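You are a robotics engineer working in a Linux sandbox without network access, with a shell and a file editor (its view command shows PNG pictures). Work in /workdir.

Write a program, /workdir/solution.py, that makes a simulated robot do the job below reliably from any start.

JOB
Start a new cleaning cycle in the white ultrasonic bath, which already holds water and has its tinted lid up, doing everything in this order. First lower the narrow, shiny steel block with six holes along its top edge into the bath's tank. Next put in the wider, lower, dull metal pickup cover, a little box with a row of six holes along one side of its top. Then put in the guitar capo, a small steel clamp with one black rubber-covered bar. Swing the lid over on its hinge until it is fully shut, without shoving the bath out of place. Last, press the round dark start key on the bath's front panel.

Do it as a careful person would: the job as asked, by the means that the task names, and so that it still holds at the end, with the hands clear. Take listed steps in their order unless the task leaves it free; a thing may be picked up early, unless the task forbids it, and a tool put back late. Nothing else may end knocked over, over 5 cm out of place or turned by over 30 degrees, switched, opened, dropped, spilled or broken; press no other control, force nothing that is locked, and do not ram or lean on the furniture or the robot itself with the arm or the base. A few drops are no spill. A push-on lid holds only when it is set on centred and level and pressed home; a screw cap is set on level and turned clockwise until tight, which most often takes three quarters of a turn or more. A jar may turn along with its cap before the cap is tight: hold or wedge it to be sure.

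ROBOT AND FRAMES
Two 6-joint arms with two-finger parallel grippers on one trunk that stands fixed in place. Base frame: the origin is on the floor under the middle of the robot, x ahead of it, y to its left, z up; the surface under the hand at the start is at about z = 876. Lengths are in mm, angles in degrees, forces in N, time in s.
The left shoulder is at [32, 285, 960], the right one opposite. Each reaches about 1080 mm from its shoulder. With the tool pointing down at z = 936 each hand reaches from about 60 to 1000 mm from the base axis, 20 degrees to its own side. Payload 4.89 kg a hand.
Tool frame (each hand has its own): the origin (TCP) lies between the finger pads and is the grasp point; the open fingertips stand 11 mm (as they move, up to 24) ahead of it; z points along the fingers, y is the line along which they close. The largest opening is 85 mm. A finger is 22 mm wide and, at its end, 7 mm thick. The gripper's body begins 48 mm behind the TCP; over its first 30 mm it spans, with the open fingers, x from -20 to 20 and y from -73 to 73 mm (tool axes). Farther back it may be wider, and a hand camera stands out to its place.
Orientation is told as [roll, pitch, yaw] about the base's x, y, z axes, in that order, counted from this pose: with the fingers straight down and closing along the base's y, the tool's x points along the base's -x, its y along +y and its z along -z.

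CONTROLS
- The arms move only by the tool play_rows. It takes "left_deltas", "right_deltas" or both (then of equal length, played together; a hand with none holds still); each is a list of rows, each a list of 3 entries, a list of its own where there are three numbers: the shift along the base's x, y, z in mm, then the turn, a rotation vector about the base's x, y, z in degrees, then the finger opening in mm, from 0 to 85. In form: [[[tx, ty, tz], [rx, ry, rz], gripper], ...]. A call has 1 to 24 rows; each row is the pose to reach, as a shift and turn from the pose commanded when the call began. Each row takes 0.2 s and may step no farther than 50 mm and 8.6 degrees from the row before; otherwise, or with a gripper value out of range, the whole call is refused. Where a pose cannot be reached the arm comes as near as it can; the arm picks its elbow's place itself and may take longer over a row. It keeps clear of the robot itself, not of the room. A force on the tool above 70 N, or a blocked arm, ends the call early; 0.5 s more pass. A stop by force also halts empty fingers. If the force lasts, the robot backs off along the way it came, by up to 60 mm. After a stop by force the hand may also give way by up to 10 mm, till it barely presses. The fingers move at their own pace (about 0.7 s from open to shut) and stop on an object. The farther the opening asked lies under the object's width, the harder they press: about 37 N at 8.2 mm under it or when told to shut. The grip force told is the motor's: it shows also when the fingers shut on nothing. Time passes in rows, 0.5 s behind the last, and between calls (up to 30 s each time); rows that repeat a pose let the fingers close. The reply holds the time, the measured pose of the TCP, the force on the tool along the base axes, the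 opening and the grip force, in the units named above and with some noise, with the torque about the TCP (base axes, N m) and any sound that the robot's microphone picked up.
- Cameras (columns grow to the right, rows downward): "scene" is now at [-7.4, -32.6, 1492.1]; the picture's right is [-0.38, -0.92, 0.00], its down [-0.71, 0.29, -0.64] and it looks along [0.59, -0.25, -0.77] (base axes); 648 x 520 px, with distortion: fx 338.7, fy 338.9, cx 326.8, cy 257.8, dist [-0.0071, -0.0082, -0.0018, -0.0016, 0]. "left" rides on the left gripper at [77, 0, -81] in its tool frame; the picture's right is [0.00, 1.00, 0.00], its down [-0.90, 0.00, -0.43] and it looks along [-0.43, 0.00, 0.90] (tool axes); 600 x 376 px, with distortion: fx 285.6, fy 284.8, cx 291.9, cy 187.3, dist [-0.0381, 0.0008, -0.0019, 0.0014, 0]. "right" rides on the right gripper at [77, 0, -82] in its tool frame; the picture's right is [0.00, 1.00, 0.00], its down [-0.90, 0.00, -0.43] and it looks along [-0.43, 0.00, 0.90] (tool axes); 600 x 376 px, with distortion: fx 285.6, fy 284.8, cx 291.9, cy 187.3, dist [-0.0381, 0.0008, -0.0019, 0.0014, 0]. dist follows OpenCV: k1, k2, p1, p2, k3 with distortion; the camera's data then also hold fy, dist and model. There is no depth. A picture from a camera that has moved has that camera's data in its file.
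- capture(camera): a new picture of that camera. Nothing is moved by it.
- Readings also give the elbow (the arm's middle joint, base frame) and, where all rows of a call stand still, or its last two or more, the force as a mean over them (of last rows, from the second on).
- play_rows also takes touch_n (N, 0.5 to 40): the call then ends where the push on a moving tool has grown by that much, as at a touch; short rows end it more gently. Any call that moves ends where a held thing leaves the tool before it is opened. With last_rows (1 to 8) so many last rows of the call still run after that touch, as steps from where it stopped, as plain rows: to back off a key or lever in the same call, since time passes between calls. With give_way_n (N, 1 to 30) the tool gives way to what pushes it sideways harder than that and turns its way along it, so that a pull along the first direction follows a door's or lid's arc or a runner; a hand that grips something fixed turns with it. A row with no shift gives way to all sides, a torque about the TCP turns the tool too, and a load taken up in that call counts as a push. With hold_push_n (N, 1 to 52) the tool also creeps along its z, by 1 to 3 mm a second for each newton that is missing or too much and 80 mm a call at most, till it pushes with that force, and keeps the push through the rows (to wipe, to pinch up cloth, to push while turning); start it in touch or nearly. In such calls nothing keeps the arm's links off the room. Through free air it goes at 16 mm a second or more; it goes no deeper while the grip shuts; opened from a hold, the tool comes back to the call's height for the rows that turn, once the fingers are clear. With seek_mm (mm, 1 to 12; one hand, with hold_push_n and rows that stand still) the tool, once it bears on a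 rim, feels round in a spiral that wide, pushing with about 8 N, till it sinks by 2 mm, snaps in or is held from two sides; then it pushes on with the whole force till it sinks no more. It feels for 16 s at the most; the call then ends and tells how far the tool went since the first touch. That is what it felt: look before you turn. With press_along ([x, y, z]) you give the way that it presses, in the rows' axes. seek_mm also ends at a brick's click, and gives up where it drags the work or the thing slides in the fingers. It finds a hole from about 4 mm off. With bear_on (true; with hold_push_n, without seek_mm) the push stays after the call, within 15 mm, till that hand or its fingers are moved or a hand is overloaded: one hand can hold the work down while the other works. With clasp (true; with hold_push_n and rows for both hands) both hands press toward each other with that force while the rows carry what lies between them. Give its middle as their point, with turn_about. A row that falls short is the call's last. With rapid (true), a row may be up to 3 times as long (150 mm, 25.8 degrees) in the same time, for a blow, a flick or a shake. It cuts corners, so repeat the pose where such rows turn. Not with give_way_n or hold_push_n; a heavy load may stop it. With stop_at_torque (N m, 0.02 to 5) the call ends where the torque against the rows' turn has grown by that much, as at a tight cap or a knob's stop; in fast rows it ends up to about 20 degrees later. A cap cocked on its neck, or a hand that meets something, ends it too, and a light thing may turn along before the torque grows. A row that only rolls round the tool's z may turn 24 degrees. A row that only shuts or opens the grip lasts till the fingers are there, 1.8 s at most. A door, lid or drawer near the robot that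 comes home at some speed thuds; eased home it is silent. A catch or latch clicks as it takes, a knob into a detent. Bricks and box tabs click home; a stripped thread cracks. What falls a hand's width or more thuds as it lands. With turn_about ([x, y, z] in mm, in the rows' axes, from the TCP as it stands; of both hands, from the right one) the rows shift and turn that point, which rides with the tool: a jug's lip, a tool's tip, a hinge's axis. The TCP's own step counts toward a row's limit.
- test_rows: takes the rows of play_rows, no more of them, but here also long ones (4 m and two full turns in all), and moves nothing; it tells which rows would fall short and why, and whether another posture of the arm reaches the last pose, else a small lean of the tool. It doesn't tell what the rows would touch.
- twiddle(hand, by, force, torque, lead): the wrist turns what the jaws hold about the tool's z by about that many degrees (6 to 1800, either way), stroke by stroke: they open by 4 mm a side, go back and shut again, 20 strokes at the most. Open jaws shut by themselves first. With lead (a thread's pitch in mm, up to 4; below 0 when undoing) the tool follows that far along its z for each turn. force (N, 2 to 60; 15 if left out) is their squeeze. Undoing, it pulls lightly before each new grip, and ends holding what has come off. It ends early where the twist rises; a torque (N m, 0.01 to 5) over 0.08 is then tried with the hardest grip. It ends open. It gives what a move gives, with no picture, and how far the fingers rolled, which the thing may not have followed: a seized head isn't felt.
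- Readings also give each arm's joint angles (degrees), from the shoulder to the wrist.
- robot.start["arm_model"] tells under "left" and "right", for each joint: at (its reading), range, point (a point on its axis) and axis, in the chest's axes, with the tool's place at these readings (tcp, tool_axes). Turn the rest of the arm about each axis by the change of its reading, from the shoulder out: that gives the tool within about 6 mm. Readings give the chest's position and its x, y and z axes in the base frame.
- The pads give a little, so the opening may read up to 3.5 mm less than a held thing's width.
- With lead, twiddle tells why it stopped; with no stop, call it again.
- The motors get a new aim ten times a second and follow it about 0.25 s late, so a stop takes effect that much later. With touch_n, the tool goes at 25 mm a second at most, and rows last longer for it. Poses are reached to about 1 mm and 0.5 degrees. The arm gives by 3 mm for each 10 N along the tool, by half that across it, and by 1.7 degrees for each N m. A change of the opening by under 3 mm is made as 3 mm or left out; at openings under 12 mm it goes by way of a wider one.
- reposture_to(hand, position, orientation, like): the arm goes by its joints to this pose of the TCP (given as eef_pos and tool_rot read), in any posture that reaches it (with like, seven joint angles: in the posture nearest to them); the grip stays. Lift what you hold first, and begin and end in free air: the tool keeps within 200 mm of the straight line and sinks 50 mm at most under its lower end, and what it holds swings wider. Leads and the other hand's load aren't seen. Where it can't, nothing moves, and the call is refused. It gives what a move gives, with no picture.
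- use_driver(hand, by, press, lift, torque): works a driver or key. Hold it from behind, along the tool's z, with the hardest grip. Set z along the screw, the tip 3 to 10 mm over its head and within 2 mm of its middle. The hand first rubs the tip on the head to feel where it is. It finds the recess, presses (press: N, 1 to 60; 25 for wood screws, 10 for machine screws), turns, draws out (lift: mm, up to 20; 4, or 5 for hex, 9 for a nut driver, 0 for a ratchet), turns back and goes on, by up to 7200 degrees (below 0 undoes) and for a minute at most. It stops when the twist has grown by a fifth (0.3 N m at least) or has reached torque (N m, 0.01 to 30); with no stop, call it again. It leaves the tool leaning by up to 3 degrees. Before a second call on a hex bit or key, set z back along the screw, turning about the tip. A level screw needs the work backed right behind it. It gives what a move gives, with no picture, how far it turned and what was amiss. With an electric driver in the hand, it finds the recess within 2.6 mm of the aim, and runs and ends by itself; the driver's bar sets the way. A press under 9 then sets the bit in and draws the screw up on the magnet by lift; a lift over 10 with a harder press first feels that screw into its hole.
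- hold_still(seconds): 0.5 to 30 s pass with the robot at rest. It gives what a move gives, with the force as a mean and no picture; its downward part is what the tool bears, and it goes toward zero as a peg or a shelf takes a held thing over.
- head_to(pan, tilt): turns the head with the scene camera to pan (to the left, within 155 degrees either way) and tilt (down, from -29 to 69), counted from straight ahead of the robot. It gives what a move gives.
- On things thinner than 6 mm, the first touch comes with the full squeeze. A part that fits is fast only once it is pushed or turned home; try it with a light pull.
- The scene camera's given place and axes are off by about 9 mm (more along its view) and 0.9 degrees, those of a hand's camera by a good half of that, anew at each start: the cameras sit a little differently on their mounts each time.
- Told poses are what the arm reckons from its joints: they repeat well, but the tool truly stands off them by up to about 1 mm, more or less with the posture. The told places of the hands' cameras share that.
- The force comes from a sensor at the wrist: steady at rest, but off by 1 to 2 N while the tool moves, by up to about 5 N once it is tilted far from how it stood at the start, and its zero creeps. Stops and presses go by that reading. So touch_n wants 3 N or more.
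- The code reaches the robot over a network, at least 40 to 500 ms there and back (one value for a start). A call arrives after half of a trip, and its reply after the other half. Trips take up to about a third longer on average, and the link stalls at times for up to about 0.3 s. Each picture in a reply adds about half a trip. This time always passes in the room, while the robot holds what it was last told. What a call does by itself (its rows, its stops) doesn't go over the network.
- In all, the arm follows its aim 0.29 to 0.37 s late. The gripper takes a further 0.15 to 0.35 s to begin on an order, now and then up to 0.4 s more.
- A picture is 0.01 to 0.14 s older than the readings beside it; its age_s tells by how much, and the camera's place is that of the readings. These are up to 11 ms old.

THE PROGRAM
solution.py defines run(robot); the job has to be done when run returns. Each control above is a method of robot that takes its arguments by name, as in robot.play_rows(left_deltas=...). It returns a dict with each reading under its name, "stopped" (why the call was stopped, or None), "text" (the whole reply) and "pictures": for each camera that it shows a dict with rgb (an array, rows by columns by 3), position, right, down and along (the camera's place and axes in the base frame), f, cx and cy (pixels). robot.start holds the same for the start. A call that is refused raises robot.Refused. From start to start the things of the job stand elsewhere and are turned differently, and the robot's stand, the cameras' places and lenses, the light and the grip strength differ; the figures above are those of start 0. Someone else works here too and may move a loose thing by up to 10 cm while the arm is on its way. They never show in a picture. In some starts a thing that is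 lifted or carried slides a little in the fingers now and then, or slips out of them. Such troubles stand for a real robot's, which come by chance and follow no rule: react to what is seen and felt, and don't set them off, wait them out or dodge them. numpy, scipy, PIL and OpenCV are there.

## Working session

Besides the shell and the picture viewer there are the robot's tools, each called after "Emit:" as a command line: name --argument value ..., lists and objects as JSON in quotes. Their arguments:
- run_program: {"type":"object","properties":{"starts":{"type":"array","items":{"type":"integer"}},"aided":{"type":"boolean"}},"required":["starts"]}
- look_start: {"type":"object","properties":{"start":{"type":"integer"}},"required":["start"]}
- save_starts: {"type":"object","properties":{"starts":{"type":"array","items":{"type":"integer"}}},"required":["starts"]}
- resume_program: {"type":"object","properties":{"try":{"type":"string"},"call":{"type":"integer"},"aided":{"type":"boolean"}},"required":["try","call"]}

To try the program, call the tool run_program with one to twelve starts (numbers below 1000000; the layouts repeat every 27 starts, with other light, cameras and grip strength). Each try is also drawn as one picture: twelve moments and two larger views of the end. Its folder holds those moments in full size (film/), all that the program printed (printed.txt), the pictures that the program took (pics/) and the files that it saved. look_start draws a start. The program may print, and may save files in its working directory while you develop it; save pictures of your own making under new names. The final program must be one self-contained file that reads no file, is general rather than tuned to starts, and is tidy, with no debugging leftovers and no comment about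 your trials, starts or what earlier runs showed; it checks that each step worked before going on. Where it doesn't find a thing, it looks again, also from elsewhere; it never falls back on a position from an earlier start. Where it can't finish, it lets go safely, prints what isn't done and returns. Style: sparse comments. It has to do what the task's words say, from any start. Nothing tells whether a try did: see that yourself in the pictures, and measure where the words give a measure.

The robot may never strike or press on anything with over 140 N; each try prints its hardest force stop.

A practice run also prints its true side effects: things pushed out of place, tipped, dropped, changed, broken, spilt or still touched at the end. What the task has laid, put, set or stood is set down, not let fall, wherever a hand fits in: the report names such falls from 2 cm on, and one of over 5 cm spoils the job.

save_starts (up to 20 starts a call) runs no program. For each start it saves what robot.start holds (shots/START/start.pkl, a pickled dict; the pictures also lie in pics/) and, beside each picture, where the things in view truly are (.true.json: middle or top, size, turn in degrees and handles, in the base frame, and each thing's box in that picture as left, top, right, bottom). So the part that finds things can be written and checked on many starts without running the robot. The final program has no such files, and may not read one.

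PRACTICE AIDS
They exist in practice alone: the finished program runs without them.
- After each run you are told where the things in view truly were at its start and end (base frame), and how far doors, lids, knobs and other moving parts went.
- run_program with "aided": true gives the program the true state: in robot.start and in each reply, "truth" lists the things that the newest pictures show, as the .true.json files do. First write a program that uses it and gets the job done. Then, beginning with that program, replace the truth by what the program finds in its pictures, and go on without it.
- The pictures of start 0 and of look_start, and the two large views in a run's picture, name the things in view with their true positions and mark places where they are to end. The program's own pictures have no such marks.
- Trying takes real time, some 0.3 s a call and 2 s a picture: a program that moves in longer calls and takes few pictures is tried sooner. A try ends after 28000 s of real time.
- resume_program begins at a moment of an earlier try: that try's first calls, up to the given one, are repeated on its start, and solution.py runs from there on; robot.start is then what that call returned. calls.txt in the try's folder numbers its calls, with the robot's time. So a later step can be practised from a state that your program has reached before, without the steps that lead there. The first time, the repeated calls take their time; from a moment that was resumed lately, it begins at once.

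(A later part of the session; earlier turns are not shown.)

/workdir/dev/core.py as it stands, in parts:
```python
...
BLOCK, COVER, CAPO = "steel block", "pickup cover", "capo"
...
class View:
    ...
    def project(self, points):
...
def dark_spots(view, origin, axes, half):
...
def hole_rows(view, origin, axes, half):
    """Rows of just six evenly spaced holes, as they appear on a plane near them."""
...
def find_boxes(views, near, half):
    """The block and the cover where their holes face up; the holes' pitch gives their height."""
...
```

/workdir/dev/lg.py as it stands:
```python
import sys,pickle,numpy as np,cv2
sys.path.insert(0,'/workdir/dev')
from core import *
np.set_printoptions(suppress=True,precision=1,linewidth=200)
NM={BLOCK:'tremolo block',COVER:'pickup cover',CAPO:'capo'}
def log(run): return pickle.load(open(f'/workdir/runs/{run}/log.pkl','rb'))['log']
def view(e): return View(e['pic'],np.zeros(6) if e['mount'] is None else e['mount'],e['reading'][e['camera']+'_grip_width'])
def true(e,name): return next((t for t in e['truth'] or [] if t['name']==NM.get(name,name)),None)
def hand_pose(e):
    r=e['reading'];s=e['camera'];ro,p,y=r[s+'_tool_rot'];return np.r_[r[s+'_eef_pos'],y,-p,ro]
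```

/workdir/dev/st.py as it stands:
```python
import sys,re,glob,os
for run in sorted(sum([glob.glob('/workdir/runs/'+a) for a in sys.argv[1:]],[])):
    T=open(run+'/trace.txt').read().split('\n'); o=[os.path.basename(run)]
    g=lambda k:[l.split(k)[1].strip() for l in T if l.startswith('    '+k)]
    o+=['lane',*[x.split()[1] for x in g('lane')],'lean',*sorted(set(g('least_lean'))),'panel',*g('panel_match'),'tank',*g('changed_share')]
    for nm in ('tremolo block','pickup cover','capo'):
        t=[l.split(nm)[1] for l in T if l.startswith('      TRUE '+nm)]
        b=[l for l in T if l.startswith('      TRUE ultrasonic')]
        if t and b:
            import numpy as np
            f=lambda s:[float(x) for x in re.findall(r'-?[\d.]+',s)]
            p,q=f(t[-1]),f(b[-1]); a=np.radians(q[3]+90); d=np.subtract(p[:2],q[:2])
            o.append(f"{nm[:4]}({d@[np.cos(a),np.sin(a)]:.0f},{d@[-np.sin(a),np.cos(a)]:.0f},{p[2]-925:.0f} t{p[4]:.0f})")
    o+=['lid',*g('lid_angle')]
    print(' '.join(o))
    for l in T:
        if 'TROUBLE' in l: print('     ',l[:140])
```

Emit:
run_program --starts '[116,118,120,124,125,126,127,128,129,130,131,132]' --aided true

```text
start 116: the program ran to its end; ended at 352 s after 216 calls; force stops 0; side effects: none; picture: runs/016_start116/film.png
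truly, at the start (base frame, mm): tremolo block middle [447.0, 230.0, 894.0], turned 5.0 degrees; ultrasonic bath middle [969.0, 373.0, 929.0], turned -85.0 degrees; pickup cover middle [451.0, 161.0, 885.0], turned 1.0 degrees; capo middle [453.0, -485.0, 885.0], turned 21.0 degrees; bath lid middle [1021.0, 377.0, 1052.0], turned to 74.8 degrees (shut 0.0, open 100.0); start key middle [905.0, 318.0, 902.0], slid to -0.0 (shut 0.0, open 2.0); fifth tuning key middle [527.0, 334.0, 886.0], turned to -0.0 degrees (shut 0.0, open 360.0); fourth tuning key middle [527.0, 370.0, 886.0], turned to -0.0 degrees (shut 0.0, open 360.0); sixth tuning key middle [527.0, 298.0, 886.0], turned to -0.0 degrees (shut 0.0, open 360.0); second tuning key middle [633.0, 334.0, 886.0], turned to 0.0 degrees (shut 0.0, open 360.0); third tuning key middle [633.0, 370.0, 886.0], turned to 0.0 degrees (shut 0.0, open 360.0); first tuning key middle [633.0, 298.0, 886.0], turned to 0.0 degrees (shut 0.0, open 360.0); oiling tin middle [540.0, 500.0, 882.0], turned -90.0 degrees; guitar neck middle [580.0, 93.0, 891.0], turned 90.0 degrees; control plate middle [660.0, 250.0, 877.0], turned -86.0 degrees
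truly, at the end (base frame, mm): tremolo block middle [969.0, 425.0, 943.0], turned 3.0 degrees; ultrasonic bath middle [969.0, 373.0, 929.0], turned -85.0 degrees; bath lid middle [967.0, 373.0, 986.0], turned to -0.0 degrees (shut 0.0, open 100.0); start key middle [905.0, 318.0, 902.0], slid to -0.0 (shut 0.0, open 2.0); oiling tin middle [540.0, 500.0, 882.0], turned -90.0 degrees; guitar body middle [373.0, -764.0, 907.0], turned -90.0 degrees; black wire middle [457.0, -817.0, 929.0]; brown wire middle [452.0, -835.0, 933.0]; earbud middle [600.0, -605.0, 886.0], turned -90.0 degrees; truss rod wrench middle [613.0, -496.0, 885.0], turned 177.0 degrees; fourth tuning key middle [527.0, 370.0, 886.0], turned to -0.0 degrees (shut 0.0, open 360.0); vape pen middle [661.0, -520.0, 931.0], turned -85.0 degrees; guitar pick middle [604.0, -627.0, 880.0], turned -90.0 degrees
truly, parts that move: bath lid turns from 0 (shut) to 100 (open) degrees: 74.8 at the start, -0 to 74.8 on the way, -0 at the end; start key slides from 0 (shut) to 2 (open) mm: -0 at the start, -0 to 1.5 on the way, -0 at the end; fifth tuning key turns from 0 (shut) to 360 (open) degrees: -0 at the start, -0 to -0 on the way, -0 at the end; fourth tuning key turns from 0 (shut) to 360 (open) degrees: -0 at the start, -0 to -0 on the way, -0 at the end; sixth tuning key turns from 0 (shut) to 360 (open) degrees: -0 at the start, -0 to -0 on the way, -0 at the end; second tuning key turns from 0 (shut) to 360 (open) degrees: 0 at the start, 0 to 0 on the way, 0 at the end; third tuning key turns from 0 (shut) to 360 (open) degrees: 0 at the start, 0 to 0 on the way, 0 at the end; first tuning key turns from 0 (shut) to 360 (open) degrees: 0 at the start, 0 to 0 on the way, 0 at the end
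Trouble: the grip on the pickup cover missed.
Done.

start 118: the program ran to its end; ended at 456 s after 212 calls; force stops 0; side effects: none; picture: runs/016_start118/film.png
truly, at the start (base frame, mm): tremolo block middle [355.0, 12.0, 894.0], turned -123.0 degrees; ultrasonic bath middle [910.0, 90.0, 929.0], turned -90.0 degrees; pickup cover middle [419.0, 223.0, 885.0], turned -66.0 degrees; capo middle [624.0, -843.0, 885.0], turned -90.0 degrees; bath lid middle [962.0, 90.0, 1052.0], turned to 75.0 degrees (shut 0.0, open 100.0); start key middle [842.0, 40.0, 902.0], slid to -0.0 (shut 0.0, open 2.0); guitar neck middle [580.0, -207.0, 891.0], turned 90.0 degrees; fourth tuning key middle [527.0, 70.0, 886.0], turned to -0.0 degrees (shut 0.0, open 360.0); fifth tuning key middle [527.0, 34.0, 886.0], turned to -0.0 degrees (shut 0.0, open 360.0); oiling tin middle [540.0, 200.0, 882.0], turned -90.0 degrees; sixth tuning key middle [527.0, -2.0, 886.0], turned to -0.0 degrees (shut 0.0, open 360.0)
truly, at the end (base frame, mm): tremolo block middle [916.0, 139.0, 943.0], turned -180.0 degrees; ultrasonic bath middle [910.0, 90.0, 929.0], turned -90.0 degrees; bath lid middle [908.0, 90.0, 986.0], turned to -0.0 degrees (shut 0.0, open 100.0); start key middle [842.0, 40.0, 902.0], slid to -0.0 (shut 0.0, open 2.0); felt rubbing block middle [520.0, -610.0, 891.0], turned -10.0 degrees; press ram middle [670.0, 400.0, 1012.0], slid to 0.0 (shut 0.0, open 24.0); press lever middle [734.0, 368.0, 1142.0], turned to -0.0 degrees (shut 0.0, open 110.0)
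truly, parts that move: bath lid turns from 0 (shut) to 100 (open) degrees: 75 at the start, -0 to 75 on the way, -0 at the end; start key slides from 0 (shut) to 2 (open) mm: -0 at the start, -0 to 1 on the way, -0 at the end; fourth tuning key turns from 0 (shut) to 360 (open) degrees: -0 at the start, -0 to -0 on the way, -0 at the end; fifth tuning key turns from 0 (shut) to 360 (open) degrees: -0 at the start, -0 to -0 on the way, -0 at the end; sixth tuning key turns from 0 (shut) to 360 (open) degrees: -0 at the start, -0 to -0 on the way, -0 at the end; third tuning key turns from 0 (shut) to 360 (open) degrees: 0 at the start, 0 to 0 on the way, 0 at the end; second tuning key turns from 0 (shut) to 360 (open) degrees: 0 at the start, 0 to 0 on the way, 0 at the end; first tuning key turns from 0 (shut) to 360 (open) degrees: 0 at the start, 0 to 0 on the way, 0 at the end
Trouble: the pickup cover is not where it was.
Done.

start 120: the program ran to its end; ended at 352 s after 196 calls; force stops 0; side effects: none; picture: runs/016_start120/film.png
truly, at the start (base frame, mm): tremolo block middle [287.0, -61.0, 894.0], turned -102.0 degrees; ultrasonic bath middle [960.0, 140.0, 929.0], turned -90.0 degrees; pickup cover middle [375.0, 272.0, 885.0], turned -37.0 degrees; capo middle [672.0, -677.0, 885.0], turned 91.0 degrees; bath lid middle [1012.0, 140.0, 1052.0], turned to 75.0 degrees (shut 0.0, open 100.0); start key middle [892.0, 90.0, 902.0], slid to -0.0 (shut 0.0, open 2.0); fourth tuning key middle [577.0, 120.0, 886.0], turned to -0.0 degrees (shut 0.0, open 360.0); fifth tuning key middle [577.0, 84.0, 886.0], turned to -0.0 degrees (shut 0.0, open 360.0); sixth tuning key middle [577.0, 48.0, 886.0], turned to -0.0 degrees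 (shut 0.0, open 360.0); oiling tin middle [590.0, 250.0, 882.0], turned -90.0 degrees; third tuning key middle [683.0, 120.0, 886.0], turned to 0.0 degrees (shut 0.0, open 360.0); second tuning key middle [683.0, 84.0, 886.0], turned to 0.0 degrees (shut 0.0, open 360.0); guitar neck middle [630.0, -157.0, 891.0], turned 90.0 degrees; first tuning key middle [683.0, 48.0, 886.0], turned to 0.0 degrees (shut 0.0, open 360.0); press lever middle [784.0, 418.0, 1142.0], turned to -0.0 degrees (shut 0.0, open 110.0); fret middle [730.0, 300.0, 900.0], slid to 0.0 (shut 0.0, open 2.0)
truly, at the end (base frame, mm): tremolo block middle [963.0, 191.0, 943.0], turned -180.0 degrees; ultrasonic bath middle [960.0, 140.0, 929.0], turned -90.0 degrees; bath lid middle [958.0, 140.0, 986.0], turned to -0.0 degrees (shut 0.0, open 100.0); start key middle [892.0, 90.0, 902.0], slid to -0.0 (shut 0.0, open 2.0); felt rubbing block middle [570.0, -560.0, 891.0], turned -10.0 degrees; press ram middle [720.0, 450.0, 1012.0], slid to 0.0 (shut 0.0, open 24.0)
truly, parts that move: bath lid turns from 0 (shut) to 100 (open) degrees: 75 at the start, -0 to 75 on the way, -0 at the end; start key slides from 0 (shut) to 2 (open) mm: -0 at the start, -0 to 1 on the way, -0 at the end; fourth tuning key turns from 0 (shut) to 360 (open) degrees: -0 at the start, -0 to -0 on the way, -0 at the end; fifth tuning key turns from 0 (shut) to 360 (open) degrees: -0 at the start, -0 to -0 on the way, -0 at the end; sixth tuning key turns from 0 (shut) to 360 (open) degrees: -0 at the start, -0 to -0 on the way, -0 at the end; third tuning key turns from 0 (shut) to 360 (open) degrees: 0 at the start, 0 to 0 on the way, 0 at the end; second tuning key turns from 0 (shut) to 360 (open) degrees: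 0 at the start, 0 to 0 on the way, 0 at the end; first tuning key turns from 0 (shut) to 360 (open) degrees: 0 at the start, 0 to 0 on the way, 0 at the end
Done.

start 124: the program ran to its end; ended at 379 s after 234 calls; force stops 0; side effects: none; picture: runs/016_start124/film.png
truly, at the start (base frame, mm): tremolo block middle [400.0, 134.0, 894.0], turned 140.0 degrees; ultrasonic bath middle [910.0, 140.0, 929.0], turned -90.0 degrees; pickup cover middle [317.0, -30.0, 885.0], turned 81.0 degrees; capo middle [555.0, -653.0, 885.0], turned -175.0 degrees; bath lid middle [962.0, 140.0, 1052.0], turned to 75.0 degrees (shut 0.0, open 100.0); start key middle [842.0, 90.0, 902.0], slid to -0.0 (shut 0.0, open 2.0); guitar neck middle [580.0, -157.0, 891.0], turned 90.0 degrees; sixth tuning key middle [527.0, 48.0, 886.0], turned to -0.0 degrees (shut 0.0, open 360.0); press lever middle [734.0, 418.0, 1142.0], turned to -0.0 degrees (shut 0.0, open 110.0); oiling tin middle [540.0, 250.0, 882.0], turned -90.0 degrees; fourth tuning key middle [527.0, 120.0, 886.0], turned to -0.0 degrees (shut 0.0, open 360.0); fifth tuning key middle [527.0, 84.0, 886.0], turned to -0.0 degrees (shut 0.0, open 360.0); jack soldering jig middle [700.0, -120.0, 891.0], turned -80.0 degrees; solder spool middle [703.0, -228.0, 890.0], turned -130.0 degrees; control plate middle [660.0, 0.0, 877.0], turned -86.0 degrees; first tuning key middle [633.0, 48.0, 886.0], turned to 0.0 degrees (shut 0.0, open 360.0)
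truly, at the end (base frame, mm): tremolo block middle [915.0, 191.0, 943.0], turned -180.0 degrees; ultrasonic bath middle [910.0, 140.0, 929.0], turned -90.0 degrees; bath lid middle [908.0, 140.0, 986.0], turned to -0.0 degrees (shut 0.0, open 100.0); start key middle [842.0, 90.0, 902.0], slid to -0.0 (shut 0.0, open 2.0); felt rubbing block middle [520.0, -560.0, 891.0], turned -10.0 degrees; press ram middle [670.0, 450.0, 1012.0], slid to 0.0 (shut 0.0, open 24.0); press lever middle [734.0, 418.0, 1142.0], turned to -0.0 degrees (shut 0.0, open 110.0)
truly, parts that move: bath lid turns from 0 (shut) to 100 (open) degrees: 75 at the start, -0 to 75 on the way, -0 at the end; start key slides from 0 (shut) to 2 (open) mm: -0 at the start, -0 to 1.5 on the way, -0 at the end; sixth tuning key turns from 0 (shut) to 360 (open) degrees: -0 at the start, -0 to -0 on the way, -0 at the end; press lever turns from 0 (shut) to 110 (open) degrees: -0 at the start, -0 to -0 on the way, -0 at the end; fourth tuning key turns from 0 (shut) to 360 (open) degrees: -0 at the start, -0 to -0 on the way, -0 at the end; fifth tuning key turns from 0 (shut) to 360 (open) degrees: -0 at the start, -0 to -0 on the way, -0 at the end; first tuning key turns from 0 (shut) to 360 (open) degrees: 0 at the start, 0 to 0 on the way, 0 at the end; capo jaw turns from 10 (shut) to -8 (open) degrees: -0 at the start, -0.1 to -0 on the way, -0.1 at the end
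Trouble: the steel block slipped out of the fingers.
Trouble: the grip on the pickup cover missed.
Done.

start 125: the program ran to its end; ended at 404 s after 217 calls; force stops 0; side effects: none; picture: runs/016_start125/film.png
truly, at the start (base frame, mm): tremolo block middle [281.0, -77.0, 894.0], turned 138.0 degrees; ultrasonic bath middle [910.0, 40.0, 929.0], turned -90.0 degrees; pickup cover middle [371.0, 139.0, 885.0], turned 70.0 degrees; capo middle [507.0, -749.0, 885.0], turned 170.0 degrees; bath lid middle [962.0, 40.0, 1052.0], turned to 75.0 degrees (shut 0.0, open 100.0); start key middle [842.0, -10.0, 902.0], slid to -0.0 (shut 0.0, open 2.0); press lever middle [734.0, 318.0, 1142.0], turned to -0.0 degrees (shut 0.0, open 110.0); oiling tin middle [540.0, 150.0, 882.0], turned -90.0 degrees; press ram middle [670.0, 350.0, 1012.0], slid to 0.0 (shut 0.0, open 24.0); fourth tuning key middle [527.0, 20.0, 886.0], turned to -0.0 degrees (shut 0.0, open 360.0); fifth tuning key middle [527.0, -16.0, 886.0], turned to -0.0 degrees (shut 0.0, open 360.0); sixth tuning key middle [527.0, -52.0, 886.0], turned to -0.0 degrees (shut 0.0, open 360.0); fret middle [680.0, 200.0, 900.0], slid to 0.0 (shut 0.0, open 2.0); third tuning key middle [633.0, 20.0, 886.0], turned to 0.0 degrees (shut 0.0, open 360.0); fretting test block middle [680.0, 200.0, 888.0], turned -90.0 degrees; second tuning key middle [633.0, -16.0, 886.0], turned to 0.0 degrees (shut 0.0, open 360.0)
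truly, at the end (base frame, mm): tremolo block middle [915.0, 92.0, 943.0], turned -179.0 degrees; ultrasonic bath middle [910.0, 40.0, 929.0], turned -90.0 degrees; bath lid middle [908.0, 40.0, 986.0], turned to -0.0 degrees (shut 0.0, open 100.0); start key middle [842.0, -10.0, 902.0], slid to -0.0 (shut 0.0, open 2.0); felt rubbing block middle [520.0, -660.0, 891.0], turned -10.0 degrees; press ram middle [670.0, 350.0, 1012.0], slid to 0.0 (shut 0.0, open 24.0)
truly, parts that move: bath lid turns from 0 (shut) to 100 (open) degrees: 75 at the start, -0 to 75 on the way, -0 at the end; start key slides from 0 (shut) to 2 (open) mm: -0 at the start, -0 to 1.3 on the way, -0 at the end; press lever turns from 0 (shut) to 110 (open) degrees: -0 at the start, -0 to -0 on the way, -0 at the end; press ram slides from 0 (shut) to 24 (open) mm: 0 at the start, 0 to 0 on the way, 0 at the end; fourth tuning key turns from 0 (shut) to 360 (open) degrees: -0 at the start, -0 to -0 on the way, -0 at the end; fifth tuning key turns from 0 (shut) to 360 (open) degrees: -0 at the start, -0 to -0 on the way, -0 at the end; sixth tuning key turns from 0 (shut) to 360 (open) degrees: -0 at the start, -0 to -0 on the way, -0 at the end; fret slides from 0 (shut) to 2 (open) mm: 0 at the start, 0 to 0 on the way, 0 at the end
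Trouble: the fingers met something beside the pickup cover.
Done.

start 126: the program ran to its end; ended at 374 s after 197 calls; force stops 0; side effects: none; picture: runs/016_start126/film.png
truly, at the start (base frame, mm): tremolo block middle [278.0, 31.0, 894.0], turned 121.0 degrees; ultrasonic bath middle [910.0, 40.0, 929.0], turned -90.0 degrees; pickup cover middle [365.0, -196.0, 885.0], turned 50.0 degrees; capo middle [496.0, -747.0, 885.0], turned -161.0 degrees; bath lid middle [962.0, 40.0, 1052.0], turned to 75.0 degrees (shut 0.0, open 100.0); start key middle [842.0, -10.0, 902.0], slid to -0.0 (shut 0.0, open 2.0); guitar neck middle [580.0, -257.0, 891.0], turned 90.0 degrees; sixth tuning key middle [527.0, -52.0, 886.0], turned to -0.0 degrees (shut 0.0, open 360.0); fifth tuning key middle [527.0, -16.0, 886.0], turned to -0.0 degrees (shut 0.0, open 360.0); press lever middle [734.0, 318.0, 1142.0], turned to -0.0 degrees (shut 0.0, open 110.0)
truly, at the end (base frame, mm): tremolo block middle [914.0, 90.0, 943.0], turned 180.0 degrees; ultrasonic bath middle [910.0, 40.0, 929.0], turned -90.0 degrees; bath lid middle [908.0, 40.0, 986.0], turned to -0.0 degrees (shut 0.0, open 100.0); start key middle [842.0, -10.0, 902.0], slid to -0.0 (shut 0.0, open 2.0); felt rubbing block middle [520.0, -660.0, 891.0], turned -10.0 degrees; press ram middle [670.0, 350.0, 1012.0], slid to 0.0 (shut 0.0, open 24.0)
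truly, parts that move: bath lid turns from 0 (shut) to 100 (open) degrees: 75 at the start, -0 to 75 on the way, -0 at the end; start key slides from 0 (shut) to 2 (open) mm: -0 at the start, -0 to 1.5 on the way, -0 at the end; sixth tuning key turns from 0 (shut) to 360 (open) degrees: -0 at the start, -0 to -0 on the way, -0 at the end; fifth tuning key turns from 0 (shut) to 360 (open) degrees: -0 at the start, -0 to -0 on the way, -0 at the end; press lever turns from 0 (shut) to 110 (open) degrees: -0 at the start, -0 to -0 on the way, -0 at the end; capo jaw turns from 10 (shut) to -8 (open) degrees: -0 at the start, -0 to -0 on the way, 0 at the end; fourth tuning key turns from 0 (shut) to 360 (open) degrees: -0 at the start, -0 to -0 on the way, -0 at the end; third tuning key turns from 0 (shut) to 360 (open) degrees: 0 at the start, 0 to 0 on the way, 0 at the end
Done.

start 127: the program ran to its end; ended at 358 s after 200 calls; force stops 0; side effects: none; picture: runs/016_start127/film.png
truly, at the start (base frame, mm): tremolo block middle [335.0, 20.0, 894.0], turned 82.0 degrees; ultrasonic bath middle [910.0, -10.0, 929.0], turned -90.0 degrees; pickup cover middle [338.0, -111.0, 885.0], turned 168.0 degrees; capo middle [624.0, -943.0, 885.0], turned -90.0 degrees; bath lid middle [962.0, -10.0, 1052.0], turned to 75.0 degrees (shut 0.0, open 100.0); start key middle [842.0, -60.0, 902.0], slid to -0.0 (shut 0.0, open 2.0); sixth tuning key middle [527.0, -102.0, 886.0], turned to -0.0 degrees (shut 0.0, open 360.0); press lever middle [734.0, 268.0, 1142.0], turned to -0.0 degrees (shut 0.0, open 110.0); guitar neck middle [580.0, -307.0, 891.0], turned 90.0 degrees; oiling tin middle [540.0, 100.0, 882.0], turned -90.0 degrees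; fourth tuning key middle [527.0, -30.0, 886.0], turned to -0.0 degrees (shut 0.0, open 360.0); fifth tuning key middle [527.0, -66.0, 886.0], turned to -0.0 degrees (shut 0.0, open 360.0)
truly, at the end (base frame, mm): tremolo block middle [914.0, 42.0, 943.0], turned 2.0 degrees; ultrasonic bath middle [910.0, -10.0, 929.0], turned -90.0 degrees; bath lid middle [908.0, -10.0, 986.0], turned to -0.0 degrees (shut 0.0, open 100.0); start key middle [842.0, -60.0, 902.0], slid to -0.0 (shut 0.0, open 2.0); felt rubbing block middle [520.0, -710.0, 891.0], turned -10.0 degrees
truly, parts that move: bath lid turns from 0 (shut) to 100 (open) degrees: 75 at the start, -0 to 75 on the way, -0 at the end; start key slides from 0 (shut) to 2 (open) mm: -0 at the start, -0 to 1.2 on the way, -0 at the end; sixth tuning key turns from 0 (shut) to 360 (open) degrees: -0 at the start, -0 to -0 on the way, -0 at the end; press lever turns from 0 (shut) to 110 (open) degrees: -0 at the start, -0 to -0 on the way, -0 at the end; fourth tuning key turns from 0 (shut) to 360 (open) degrees: -0 at the start, -0 to -0 on the way, -0 at the end; fifth tuning key turns from 0 (shut) to 360 (open) degrees: -0 at the start, -0 to -0 on the way, -0 at the end; press ram slides from 0 (shut) to 24 (open) mm: 0 at the start, 0 to 0 on the way, -0 at the end; third tuning key turns from 0 (shut) to 360 (open) degrees: 0 at the start, 0 to 0 on the way, 0 at the end
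Done.

start 128: the program ran to its end; ended at 412 s after 212 calls; force stops 0; side effects: none; picture: runs/016_start128/film.png
truly, at the start (base frame, mm): tremolo block middle [330.0, 133.0, 894.0], turned -97.0 degrees; ultrasonic bath middle [910.0, 140.0, 929.0], turned -90.0 degrees; pickup cover middle [439.0, -62.0, 885.0], turned 70.0 degrees; capo middle [624.0, -793.0, 885.0], turned -90.0 degrees; bath lid middle [962.0, 140.0, 1052.0], turned to 75.0 degrees (shut 0.0, open 100.0); start key middle [842.0, 90.0, 902.0], slid to -0.0 (shut 0.0, open 2.0); guitar neck middle [580.0, -157.0, 891.0], turned 90.0 degrees; solder spool middle [703.0, -228.0, 890.0], turned -130.0 degrees; jack soldering jig middle [700.0, -120.0, 891.0], turned -80.0 degrees; fourth tuning key middle [527.0, 120.0, 886.0], turned to -0.0 degrees (shut 0.0, open 360.0); fifth tuning key middle [527.0, 84.0, 886.0], turned to -0.0 degrees (shut 0.0, open 360.0); oiling tin middle [540.0, 250.0, 882.0], turned -90.0 degrees; press lever middle [734.0, 418.0, 1142.0], turned to -0.0 degrees (shut 0.0, open 110.0); sixth tuning key middle [527.0, 48.0, 886.0], turned to -0.0 degrees (shut 0.0, open 360.0); soldering iron middle [805.0, -320.0, 918.0], turned 0.0 degrees; control plate middle [660.0, 0.0, 877.0], turned -86.0 degrees
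truly, at the end (base frame, mm): tremolo block middle [915.0, 192.0, 943.0], turned 0.0 degrees; ultrasonic bath middle [910.0, 140.0, 929.0], turned -90.0 degrees; bath lid middle [908.0, 140.0, 986.0], turned to -0.0 degrees (shut 0.0, open 100.0); start key middle [842.0, 90.0, 902.0], slid to -0.0 (shut 0.0, open 2.0); felt rubbing block middle [520.0, -560.0, 891.0], turned -10.0 degrees; press ram middle [670.0, 450.0, 1012.0], slid to 0.0 (shut 0.0, open 24.0); press lever middle [734.0, 418.0, 1142.0], turned to -0.0 degrees (shut 0.0, open 110.0)
truly, parts that move: bath lid turns from 0 (shut) to 100 (open) degrees: 75 at the start, -0 to 75 on the way, -0 at the end; start key slides from 0 (shut) to 2 (open) mm: -0 at the start, -0 to 1.5 on the way, -0 at the end; fourth tuning key turns from 0 (shut) to 360 (open) degrees: -0 at the start, -0 to -0 on the way, -0 at the end; fifth tuning key turns from 0 (shut) to 360 (open) degrees: -0 at the start, -0 to -0 on the way, -0 at the end; press lever turns from 0 (shut) to 110 (open) degrees: -0 at the start, -0 to -0 on the way, -0 at the end; sixth tuning key turns from 0 (shut) to 360 (open) degrees: -0 at the start, -0 to -0 on the way, -0 at the end; third tuning key turns from 0 (shut) to 360 (open) degrees: 0 at the start, 0 to 0 on the way, 0 at the end; second tuning key turns from 0 (shut) to 360 (open) degrees: 0 at the start, 0 to 0 on the way, 0 at the end
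Trouble: the steel block slipped out of the fingers.
Done.

start 129: the program ran to its end; ended at 344 s after 200 calls; force stops 0; side effects: none; picture: runs/016_start129/film.png
truly, at the start (base frame, mm): tremolo block middle [433.0, 63.0, 894.0], turned 24.0 degrees; ultrasonic bath middle [960.0, 90.0, 929.0], turned -90.0 degrees; pickup cover middle [373.0, -93.0, 885.0], turned 144.0 degrees; capo middle [534.0, -721.0, 885.0], turned -64.0 degrees; bath lid middle [1012.0, 90.0, 1052.0], turned to 75.0 degrees (shut 0.0, open 100.0); start key middle [892.0, 40.0, 902.0], slid to -0.0 (shut 0.0, open 2.0); fourth tuning key middle [577.0, 70.0, 886.0], turned to -0.0 degrees (shut 0.0, open 360.0); fifth tuning key middle [577.0, 34.0, 886.0], turned to -0.0 degrees (shut 0.0, open 360.0); oiling tin middle [590.0, 200.0, 882.0], turned -90.0 degrees; sixth tuning key middle [577.0, -2.0, 886.0], turned to -0.0 degrees (shut 0.0, open 360.0)
truly, at the end (base frame, mm): tremolo block middle [965.0, 140.0, 943.0], turned 0.0 degrees; ultrasonic bath middle [960.0, 90.0, 929.0], turned -90.0 degrees; bath lid middle [958.0, 90.0, 986.0], turned to -0.0 degrees (shut 0.0, open 100.0); start key middle [892.0, 40.0, 902.0], slid to -0.0 (shut 0.0, open 2.0); felt rubbing block middle [570.0, -610.0, 891.0], turned -10.0 degrees
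truly, parts that move: bath lid turns from 0 (shut) to 100 (open) degrees: 75 at the start, -0 to 75 on the way, -0 at the end; start key slides from 0 (shut) to 2 (open) mm: -0 at the start, -0 to 1.1 on the way, -0 at the end; fourth tuning key turns from 0 (shut) to 360 (open) degrees: -0 at the start, -0 to -0 on the way, -0 at the end; fifth tuning key turns from 0 (shut) to 360 (open) degrees: -0 at the start, -0 to -0 on the way, -0 at the end; sixth tuning key turns from 0 (shut) to 360 (open) degrees: -0 at the start, -0 to -0 on the way, -0 at the end; capo jaw turns from 10 (shut) to -8 (open) degrees: -0 at the start, -0.1 to -0 on the way, -0.1 at the end; third tuning key turns from 0 (shut) to 360 (open) degrees: 0 at the start, 0 to 0 on the way, 0 at the end; second tuning key turns from 0 (shut) to 360 (open) degrees: 0 at the start, 0 to 0 on the way, 0 at the end
Done.

start 130: the program ran to its end; ended at 541 s after 444 calls; force stops 0; side effects: none; picture: runs/016_start130/film.png
truly, at the start (base frame, mm): tremolo block middle [235.0, 366.0, 894.0], turned 111.0 degrees; ultrasonic bath middle [910.0, 390.0, 929.0], turned -90.0 degrees; pickup cover middle [293.0, 178.0, 885.0], turned -179.0 degrees; capo middle [401.0, -499.0, 885.0], turned -34.0 degrees; bath lid middle [962.0, 390.0, 1052.0], turned to 75.0 degrees (shut 0.0, open 100.0); start key middle [842.0, 340.0, 902.0], slid to -0.0 (shut 0.0, open 2.0); guitar neck middle [580.0, 93.0, 891.0], turned 90.0 degrees
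truly, at the end (base frame, mm): tremolo block middle [235.0, 366.0, 894.0], turned 111.0 degrees; ultrasonic bath middle [910.0, 390.0, 929.0], turned -90.0 degrees; pickup cover middle [293.0, 178.0, 885.0], turned -179.0 degrees; capo middle [401.0, -499.0, 885.0], turned -34.0 degrees; bath lid middle [962.0, 390.0, 1052.0], turned to 75.0 degrees (shut 0.0, open 100.0); start key middle [842.0, 340.0, 902.0], slid to -0.0 (shut 0.0, open 2.0); capo jaw middle [397.0, -495.0, 885.0], turned to -0.0 degrees (shut 10.0, open -8.0); press lever middle [734.0, 668.0, 1142.0], turned to -0.0 degrees (shut 0.0, open 110.0); oiling tin middle [540.0, 500.0, 882.0], turned -90.0 degrees; guitar body middle [373.0, -764.0, 907.0], turned -90.0 degrees; press ram middle [670.0, 700.0, 1012.0], slid to 0.0 (shut 0.0, open 24.0); black wire middle [457.0, -817.0, 929.0]; brown wire middle [452.0, -835.0, 933.0]; earbud middle [600.0, -605.0, 886.0], turned -90.0 degrees; truss rod wrench middle [613.0, -496.0, 885.0], turned 177.0 degrees; vape pen middle [661.0, -520.0, 931.0], turned -85.0 degrees
truly, parts that move: bath lid turns from 0 (shut) to 100 (open) degrees: 75 at the start, 75 to 75 on the way, 75 at the end; start key slides from 0 (shut) to 2 (open) mm: -0 at the start, -0 to -0 on the way, -0 at the end; capo jaw turns from 10 (shut) to -8 (open) degrees: -0 at the start, -0 to -0 on the way, -0 at the end; sixth tuning key turns from 0 (shut) to 360 (open) degrees: -0 at the start, -0 to -0 on the way, -0 at the end; fifth tuning key turns from 0 (shut) to 360 (open) degrees: -0 at the start, -0 to -0 on the way, -0 at the end; first tuning key turns from 0 (shut) to 360 (open) degrees: 0 at the start, 0 to 0 on the way, 0 at the end; fourth tuning key turns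 from 0 (shut) to 360 (open) degrees: -0 at the start, -0 to -0 on the way, -0 at the end; second tuning key turns from 0 (shut) to 360 (open) degrees: 0 at the start, 0 to 0 on the way, 0 at the end
Trouble: the steel block is not to be seen.
Trouble: the steel block is not to be seen.
Trouble: the steel block is not to be seen.
Trouble: the steel block is not to be seen.
Trouble: the steel block is not to be seen.
Trouble: the steel block is not to be seen.
Trouble: the steel block is not to be seen.
Trouble: the steel block is not to be seen.
Not done: putting in the steel block, putting in the pickup cover, putting in the capo, shutting the lid, pressing the start key.

start 131: the program ran to its end; ended at 372 s after 198 calls; force stops 0; side effects: none; picture: runs/016_start131/film.png
truly, at the start (base frame, mm): tremolo block middle [262.0, 12.0, 894.0], turned 110.0 degrees; ultrasonic bath middle [910.0, 40.0, 929.0], turned -90.0 degrees; pickup cover middle [469.0, 11.0, 885.0], turned 46.0 degrees; capo middle [624.0, -780.0, 885.0], turned 98.0 degrees; bath lid middle [962.0, 40.0, 1052.0], turned to 75.0 degrees (shut 0.0, open 100.0); start key middle [842.0, -10.0, 902.0], slid to -0.0 (shut 0.0, open 2.0); guitar neck middle [580.0, -257.0, 891.0], turned 90.0 degrees; sixth tuning key middle [527.0, -52.0, 886.0], turned to -0.0 degrees (shut 0.0, open 360.0); fifth tuning key middle [527.0, -16.0, 886.0], turned to -0.0 degrees (shut 0.0, open 360.0); fourth tuning key middle [527.0, 20.0, 886.0], turned to -0.0 degrees (shut 0.0, open 360.0); first tuning key middle [633.0, -52.0, 886.0], turned to 0.0 degrees (shut 0.0, open 360.0); press lever middle [734.0, 318.0, 1142.0], turned to -0.0 degrees (shut 0.0, open 110.0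); oiling tin middle [540.0, 150.0, 882.0], turned -90.0 degrees; control plate middle [660.0, -100.0, 877.0], turned -86.0 degrees
truly, at the end (base frame, mm): tremolo block middle [914.0, 91.0, 943.0], turned 180.0 degrees; ultrasonic bath middle [910.0, 40.0, 929.0], turned -90.0 degrees; bath lid middle [908.0, 40.0, 986.0], turned to -0.0 degrees (shut 0.0, open 100.0); start key middle [842.0, -10.0, 902.0], slid to -0.0 (shut 0.0, open 2.0); felt rubbing block middle [520.0, -660.0, 891.0], turned -10.0 degrees; press ram middle [670.0, 350.0, 1012.0], slid to 0.0 (shut 0.0, open 24.0)
truly, parts that move: bath lid turns from 0 (shut) to 100 (open) degrees: 75 at the start, -0 to 75 on the way, -0 at the end; start key slides from 0 (shut) to 2 (open) mm: -0 at the start, -0 to 1.3 on the way, -0 at the end; sixth tuning key turns from 0 (shut) to 360 (open) degrees: -0 at the start, -0 to -0 on the way, -0 at the end; fifth tuning key turns from 0 (shut) to 360 (open) degrees: -0 at the start, -0 to -0 on the way, -0 at the end; fourth tuning key turns from 0 (shut) to 360 (open) degrees: -0 at the start, -0 to -0 on the way, -0 at the end; first tuning key turns from 0 (shut) to 360 (open) degrees: 0 at the start, 0 to 0 on the way, 0 at the end; press lever turns from 0 (shut) to 110 (open) degrees: -0 at the start, -0 to -0 on the way, -0 at the end; third tuning key turns from 0 (shut) to 360 (open) degrees: 0 at the start, 0 to 0 on the way, 0 at the end
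Done.

start 132: the program ran to its end; ended at 781 s after 469 calls; force stops 0; side effects: none; picture: runs/016_start132/film.png
truly, at the start (base frame, mm): tremolo block middle [359.0, -204.0, 894.0], turned -85.0 degrees; ultrasonic bath middle [910.0, 40.0, 929.0], turned -90.0 degrees; pickup cover middle [262.0, 16.0, 885.0], turned 156.0 degrees; capo middle [624.0, -893.0, 885.0], turned -90.0 degrees; bath lid middle [962.0, 40.0, 1052.0], turned to 75.0 degrees (shut 0.0, open 100.0); start key middle [842.0, -10.0, 902.0], slid to -0.0 (shut 0.0, open 2.0); press lever middle [734.0, 318.0, 1142.0], turned to -0.0 degrees (shut 0.0, open 110.0); oiling tin middle [540.0, 150.0, 882.0], turned -90.0 degrees; fourth tuning key middle [527.0, 20.0, 886.0], turned to -0.0 degrees (shut 0.0, open 360.0); press ram middle [670.0, 350.0, 1012.0], slid to 0.0 (shut 0.0, open 24.0); fifth tuning key middle [527.0, -16.0, 886.0], turned to -0.0 degrees (shut 0.0, open 360.0); sixth tuning key middle [527.0, -52.0, 886.0], turned to -0.0 degrees (shut 0.0, open 360.0); fret middle [680.0, 200.0, 900.0], slid to 0.0 (shut 0.0, open 2.0); third tuning key middle [633.0, 20.0, 886.0], turned to 0.0 degrees (shut 0.0, open 360.0); fretting test block middle [680.0, 200.0, 888.0], turned -90.0 degrees; second tuning key middle [633.0, -16.0, 886.0], turned to 0.0 degrees (shut 0.0, open 360.0)
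truly, at the end (base frame, mm): tremolo block middle [914.0, 90.0, 943.0], turned 0.0 degrees; ultrasonic bath middle [910.0, 40.0, 929.0], turned -90.0 degrees; pickup cover middle [262.0, 16.0, 885.0], turned 156.0 degrees; capo middle [624.0, -893.0, 885.0], turned -90.0 degrees; bath lid middle [962.0, 40.0, 1052.0], turned to 75.0 degrees (shut 0.0, open 100.0); start key middle [842.0, -10.0, 902.0], slid to -0.0 (shut 0.0, open 2.0); felt rubbing block middle [520.0, -660.0, 891.0], turned -10.0 degrees; press ram middle [670.0, 350.0, 1012.0], slid to 0.0 (shut 0.0, open 24.0)
truly, parts that move: bath lid turns from 0 (shut) to 100 (open) degrees: 75 at the start, 75 to 75 on the way, 75 at the end; start key slides from 0 (shut) to 2 (open) mm: -0 at the start, -0 to -0 on the way, -0 at the end; press lever turns from 0 (shut) to 110 (open) degrees: -0 at the start, -0 to -0 on the way, -0 at the end; fourth tuning key turns from 0 (shut) to 360 (open) degrees: -0 at the start, -0 to -0 on the way, -0 at the end; press ram slides from 0 (shut) to 24 (open) mm: 0 at the start, 0 to 0 on the way, 0 at the end; fifth tuning key turns from 0 (shut) to 360 (open) degrees: -0 at the start, -0 to -0 on the way, -0 at the end; sixth tuning key turns from 0 (shut) to 360 (open) degrees: -0 at the start, -0 to -0 on the way, -0 at the end; fret slides from 0 (shut) to 2 (open) mm: 0 at the start, 0 to 0 on the way, 0 at the end
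Trouble: the pickup cover is not to be seen.
Trouble: the pickup cover is not to be seen.
Trouble: the pickup cover is not to be seen.
Trouble: the pickup cover is not to be seen.
Trouble: the pickup cover is not to be seen.
Trouble: the pickup cover is not to be seen.
Trouble: the pickup cover is not to be seen.
Trouble: the pickup cover is not to be seen.
Not done: putting in the pickup cover, putting in the capo, shutting the lid, pressing the start key.
```

```bash
cd /workdir; python dev/st.py '016*' | uniq | cut -c1-200; grep -v TRUE runs/016_start130/trace.txt | sed -n '28,60p' | cut -c1-200;  grep -v TRUE runs/016_start132/trace.txt | sed -n '/tank_filled/,$p' | head -40 | cut -c1-200
```

```text
016_start116 lane 107.04 lean 23 45 panel 0.91 0.88 0.92 tank 0.12 0.13 0.15 trem(5,52,18 t0) pick(1,-48,9 t0) capo(3,3,5 t0) lid (0.66 74.0) (0.74 0.0)
      !!! TROUBLE the grip on the pickup cover missed
016_start118 lane 53.78 lean 23 45 panel 0.93 0.9 0.91 tank 0.11 0.15 0.13 trem(6,49,18 t0) pick(2,-47,9 t0) capo(5,10,5 t0) lid (0.7 74.0) (0.81 0.0)
      !!! TROUBLE the pickup cover is not where it was
016_start120 lane 52.23 lean 23 45 panel 0.95 0.84 0.89 tank 0.1 0.1 0.1 trem(3,51,18 t0) pick(1,-48,9 t0) capo(3,4,5 t0) lid (0.61 73.5) (0.72 0.0)
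016_start124 lane 50.1 lean 23 45 panel 0.94 0.92 0.93 tank 0.11 0.12 0.12 trem(5,51,18 t0) pick(0,-48,9 t0) capo(3,11,5 t0) lid (0.66 74.0) (0.8 0.0)
      !!! TROUBLE the steel block slipped out of the fingers
      !!! TROUBLE the grip on the pickup cover missed
016_start125 lane 48.92 lean 23 45 panel 0.91 0.86 0.85 tank 0.12 0.13 0.14 trem(5,52,18 t0) pick(1,-48,9 t0) capo(4,11,5 t0) lid (0.68 74.0) (0.78 0.5)
      !!! TROUBLE the fingers met something beside the pickup cover
016_start126 lane 48.55 lean 23 45 panel 0.94 0.83 0.9 tank 0.12 0.09 0.1 trem(4,50,18 t0) pick(0,-48,9 t0) capo(4,11,5 t0) lid (0.71 74.0) (0.81 0.0)
016_start127 lane 47.73 lean 25 45 panel 0.91 0.84 0.76 tank 0.13 0.12 0.22 trem(4,52,18 t0) pick(1,-48,9 t0) capo(2,10,5 t0) lid (0.7 74.0) (0.81 0.0)
016_start128 lane 56.77 lean 23 45 panel 0.92 0.86 0.9 tank 0.11 0.14 0.16 trem(5,52,18 t0) pick(1,-48,9 t0) capo(4,11,5 t0) lid (0.68 73.5) (0.84 0.0)
      !!! TROUBLE the steel block slipped out of the fingers
016_start129 lane 49.83 lean 25 45 panel 0.89 0.85 0.91 tank 0.13 0.1 0.1 trem(5,50,18 t0) pick(2,-48,9 t0) capo(4,2,5 t0) lid (0.63 73.5) (0.79 0.0)
016_start130 lane 51.04 lean 23 panel tank trem(-675,-24,-31 t0) pick(-617,-212,-40 t0) capo(-509,-889,-40 t0) lid
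      !!! TROUBLE the steel block is not to be seen
016_start131 lane 48.48 lean 23 45 panel 0.94 0.9 0.91 tank 0.12 0.11 0.12 trem(4,51,18 t0) pick(0,-48,9 t0) capo(4,12,5 t0) lid (0.63 73.5) (0.82 -0.5)
016_start132 lane 49.91 lean 23 panel 0.91 tank 0.12 trem(4,50,18 t0) pick(-648,-24,-40 t0) capo(-286,-933,-40 t0) lid
      !!! TROUBLE the pickup cover is not to be seen
    lane ([-459.89   51.04   60.  ] [-239.89   50.54   60.  ])
    least_lean 23
#33 44.4 search<fetch l [610.6, -10.6, 1169.5] [0.3, 0.2, 0.3] F [0.1, 0.5, -0.4] w 85.2 0.1 
#34 pic 11 search<fetch
    find_part None
#36 47.6 search<fetch l [371.1, -9.0, 1169.2] [-0.3, -0.3, -0.1] F [-0.4, 0.1, 0.1] w 85.2 0.0 
#37 pic 12 search<fetch
    find_part None
#39 51.2 search<fetch l [611.2, 224.4, 1170.0] [0.3, 0.0, -0.1] F [0.2, 0.5, 0.4] w 85.2 0.0 
#40 pic 13 search<fetch
    find_part None
   test search<fetch left hand would fall short: row 2, 3 (row 2: joint 3 at its end (1 is at the shoulder); short by 93.0 mm and 0
#43 55.7 search<fetch l [540.0, -245.4, 1186.8] [0.0, -12.1, 0.1] F [-0.2, 0.5, 0.4] w 85.2 0.1 
#44 pic 14 search<fetch
    find_part None
#46 60.5 search<fetch l [370.7, 226.0, 1169.8] [-0.2, 0.2, -0.2] F [0.5, 0.9, 0.0] w 85.2 0.0 
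#47 pic 15 search<fetch
    find_part None
#49 64.9 search<fetch l [371.2, -245.4, 1169.6] [0.2, 0.2, 0.3] F [0.2, 0.8, 0.3] w 85.2 0.2 
#50 pic 16 search<fetch
    find_part None
#52 70.3 search<fetch l [600.4, 427.5, 1169.3] [-0.4, -0.1, -0.3] F [-0.1, 0.4, 0.2] w 85.2 0.1 
#53 71.7 search<fetch l [610.9, 459.8, 1169.6] [0.2, -0.2, 0.2] F [0.2, 0.3, 0.3] w 85.2 0.1 
#54 pic 17 search<fetch
    find_part None
#56 74.9 search<fetch l [370.7, 460.1, 1169.4] [0.1, 0.0, 0.2] F [1.0, 0.5, 0.2] w 85.2 0.1 
#57 pic 18 search<fetch
    find_part None
#58 77.0 park<take l [359.9, 560.6, 1245.9] [-0.1, 0.0, -0.4] F [0.6, 0.2, -0.3] w 85.2 0.1 
#60 79.2 take<search r [425.0, -429.8, 1149.7] [-0.1, 0.2, -0.1] F [-0.5, 0.1, 0.1] w 85.2 0.1 
#61 pic 19 take<search
#63 82.1 take<search r [385.1, -370.6, 1100.9] [-0.3, -0.2, -69.7] F [0.4, 0.1, 0.4] w 85.2 0.0 
#64 pic 20 take<search
#53 101.5 overview<tank_filled l [790.9, 41.7, 1156.0] [-0.1, -44.8, 0.2] F [0.4, 1.5, -0.2] w 85.1 0.2 
#54 pic 16 overview<tank_filled
    find_bath (0.92 ([910.65  40.57 875.37] 0.06))
    changed_share 0.12
#55 104.3 recover l [691.0, 41.4, 1155.2] [-0.1, -44.9, 0.2] F [0.4, 1.0, 0.1] w 85.1 0.1 
    least_lean 23
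#58 108.1 search<fetch l [610.1, -10.6, 1169.7] [0.1, 0.1, 0.1] F [0.0, -0.4, 0.5] w 85.1 0.0 
#59 pic 17 search<fetch
    find_part None
#61 112.6 search<fetch l [371.5, -9.8, 1169.6] [0.1, 0.1, 0.1] F [0.3, -0.3, 0.5] w 85.1 0.0 
#62 pic 18 search<fetch
    find_part None
#64 117.6 search<fetch l [610.4, 224.9, 1168.7] [-0.4, -0.1, 0.0] F [-1.0, -0.3, 0.0] w 85.1 0.1 
#65 pic 19 search<fetch
    find_part None
   test search<fetch left hand would fall short: row 2, 3 (row 2: joint 3 at its end (1 is at the shoulder); short by 93.0 mm and 0
#68 123.8 search<fetch l [540.6, -244.7, 1187.4] [0.2, -12.0, -0.2] F [-0.2, 0.3, 0.2] w 85.1 0.0 
#69 pic 20 search<fetch
    find_part None
#71 129.8 search<fetch l [371.4, 224.8, 1170.1] [0.1, -0.2, -0.1] F [-0.9, -0.2, 0.6] w 85.1 0.1 
#72 pic 21 search<fetch
    find_part None
#74 135.6 search<fetch l [370.9, -245.2, 1169.2] [0.0, -0.1, -0.1] F [-0.3, 0.0, 0.4] w 85.1 0.0 
#75 pic 22 search<fetch
    find_part None
#77 142.3 search<fetch l [599.9, 428.5, 1169.3] [-0.3, 0.3, 0.3] F [-0.3, -0.8, 0.1] w 85.1 0.0 
#78 144.0 search<fetch l [611.0, 459.5, 1169.5] [0.3, 0.1, -0.2] F [-0.2, -0.5, 0.3] w 85.1 0.1 
#79 pic 23 search<fetch
    find_part None
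#81 148.5 search<fetch l [370.5, 459.5, 1168.8] [0.2, -0.2, 0.2] F [0.2, 0.3, 0.1] w 85.1 0.1 
#82 pic 24 search<fetch
    find_part None
#83 151.4 park<take l [359.6, 560.2, 1245.9] [-0.3, -0.2, 0.2] F [0.0, -0.1, 0.1] w 85.1 0.1 
#85 154.3 take<search r [424.5, -429.8, 1150.2] [0.1, 0.1, -0.1] F [-0.2, 0.4, 0.9] w 85.1 0.0 
#86 pic 25 take<search
#88 158.5 take<search r [384.9, -369.9, 1101.4] [-0.4, -0.1, -70.0] F [0.3, -0.7, 0.7] w 85.1 0.0 
#89 pic 26 take<search
#91 162.9 take<search r [485.4, -470.7, 1079.8] [0.6, 30.1, 0.1] F [1.4, 0.3, 1.9] w 85.1 0.0 
#92 pic 27 take<search
#94 167.6 take<search r [424.8, -489.7, 1120.8] [-0.5, -10.1, 70.0] F [-0.5, 0.3, -0.6] w 85.1 0.2 
```

```bash
cd /workdir/dev; cat > t7.py <<'E'
from lg import *
ims=[]
for run,idx,nm in (('016_start130',(15,18),BLOCK),('016_start132',(18,21),COVER)):
    L=log(run)
    for i in idx:
        e=L[i]; v=view(e); t=true(e,nm); c=np.array(t['centre']); uv=v.project(c[None])[0]
        im=e['pic']['rgb'][...,::-1].copy(); u,w=uv.astype(int)
        crop=cv2.getRectSubPix(im,(94,94),tuple(map(float,uv))); ims.append(np.hstack([im,cv2.resize(crop,(376,376),interpolation=cv2.INTER_CUBIC)]))
        o=np.r_[c[:2],876+27]; s,sh=dark_spots(v,o,np.eye(3),45); print(run,i,uv,np.round(np.sort(sh)[::-1][:10],2).tolist(),len(hole_rows(v,o,np.eye(3),60)), find_boxes([v],np.r_[c[:2],876],100))
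cv2.imwrite('/workdir/v/a.jpg',np.vstack([np.hstack(ims[:2]),np.hstack(ims[2:])]))
E
python t7.py
```

```text
016_start130 15 [425.5 -12.2] [0.05999999865889549, 0.05000000074505806, 0.029999999329447746] 0 []
016_start130 18 [202.8 -13.1] [0.029999999329447746] 0 []
016_start132 18 [316.6  10.9] [0.28999999165534973, 0.2800000011920929, 0.2199999988079071, 0.03999999910593033, 0.029999999329447746, 0.029999999329447746] 0 []
016_start132 21 [102.3  13. ] [0.23999999463558197, 0.23000000417232513, 0.23000000417232513, 0.2199999988079071, 0.029999999329447746] 0 []
```

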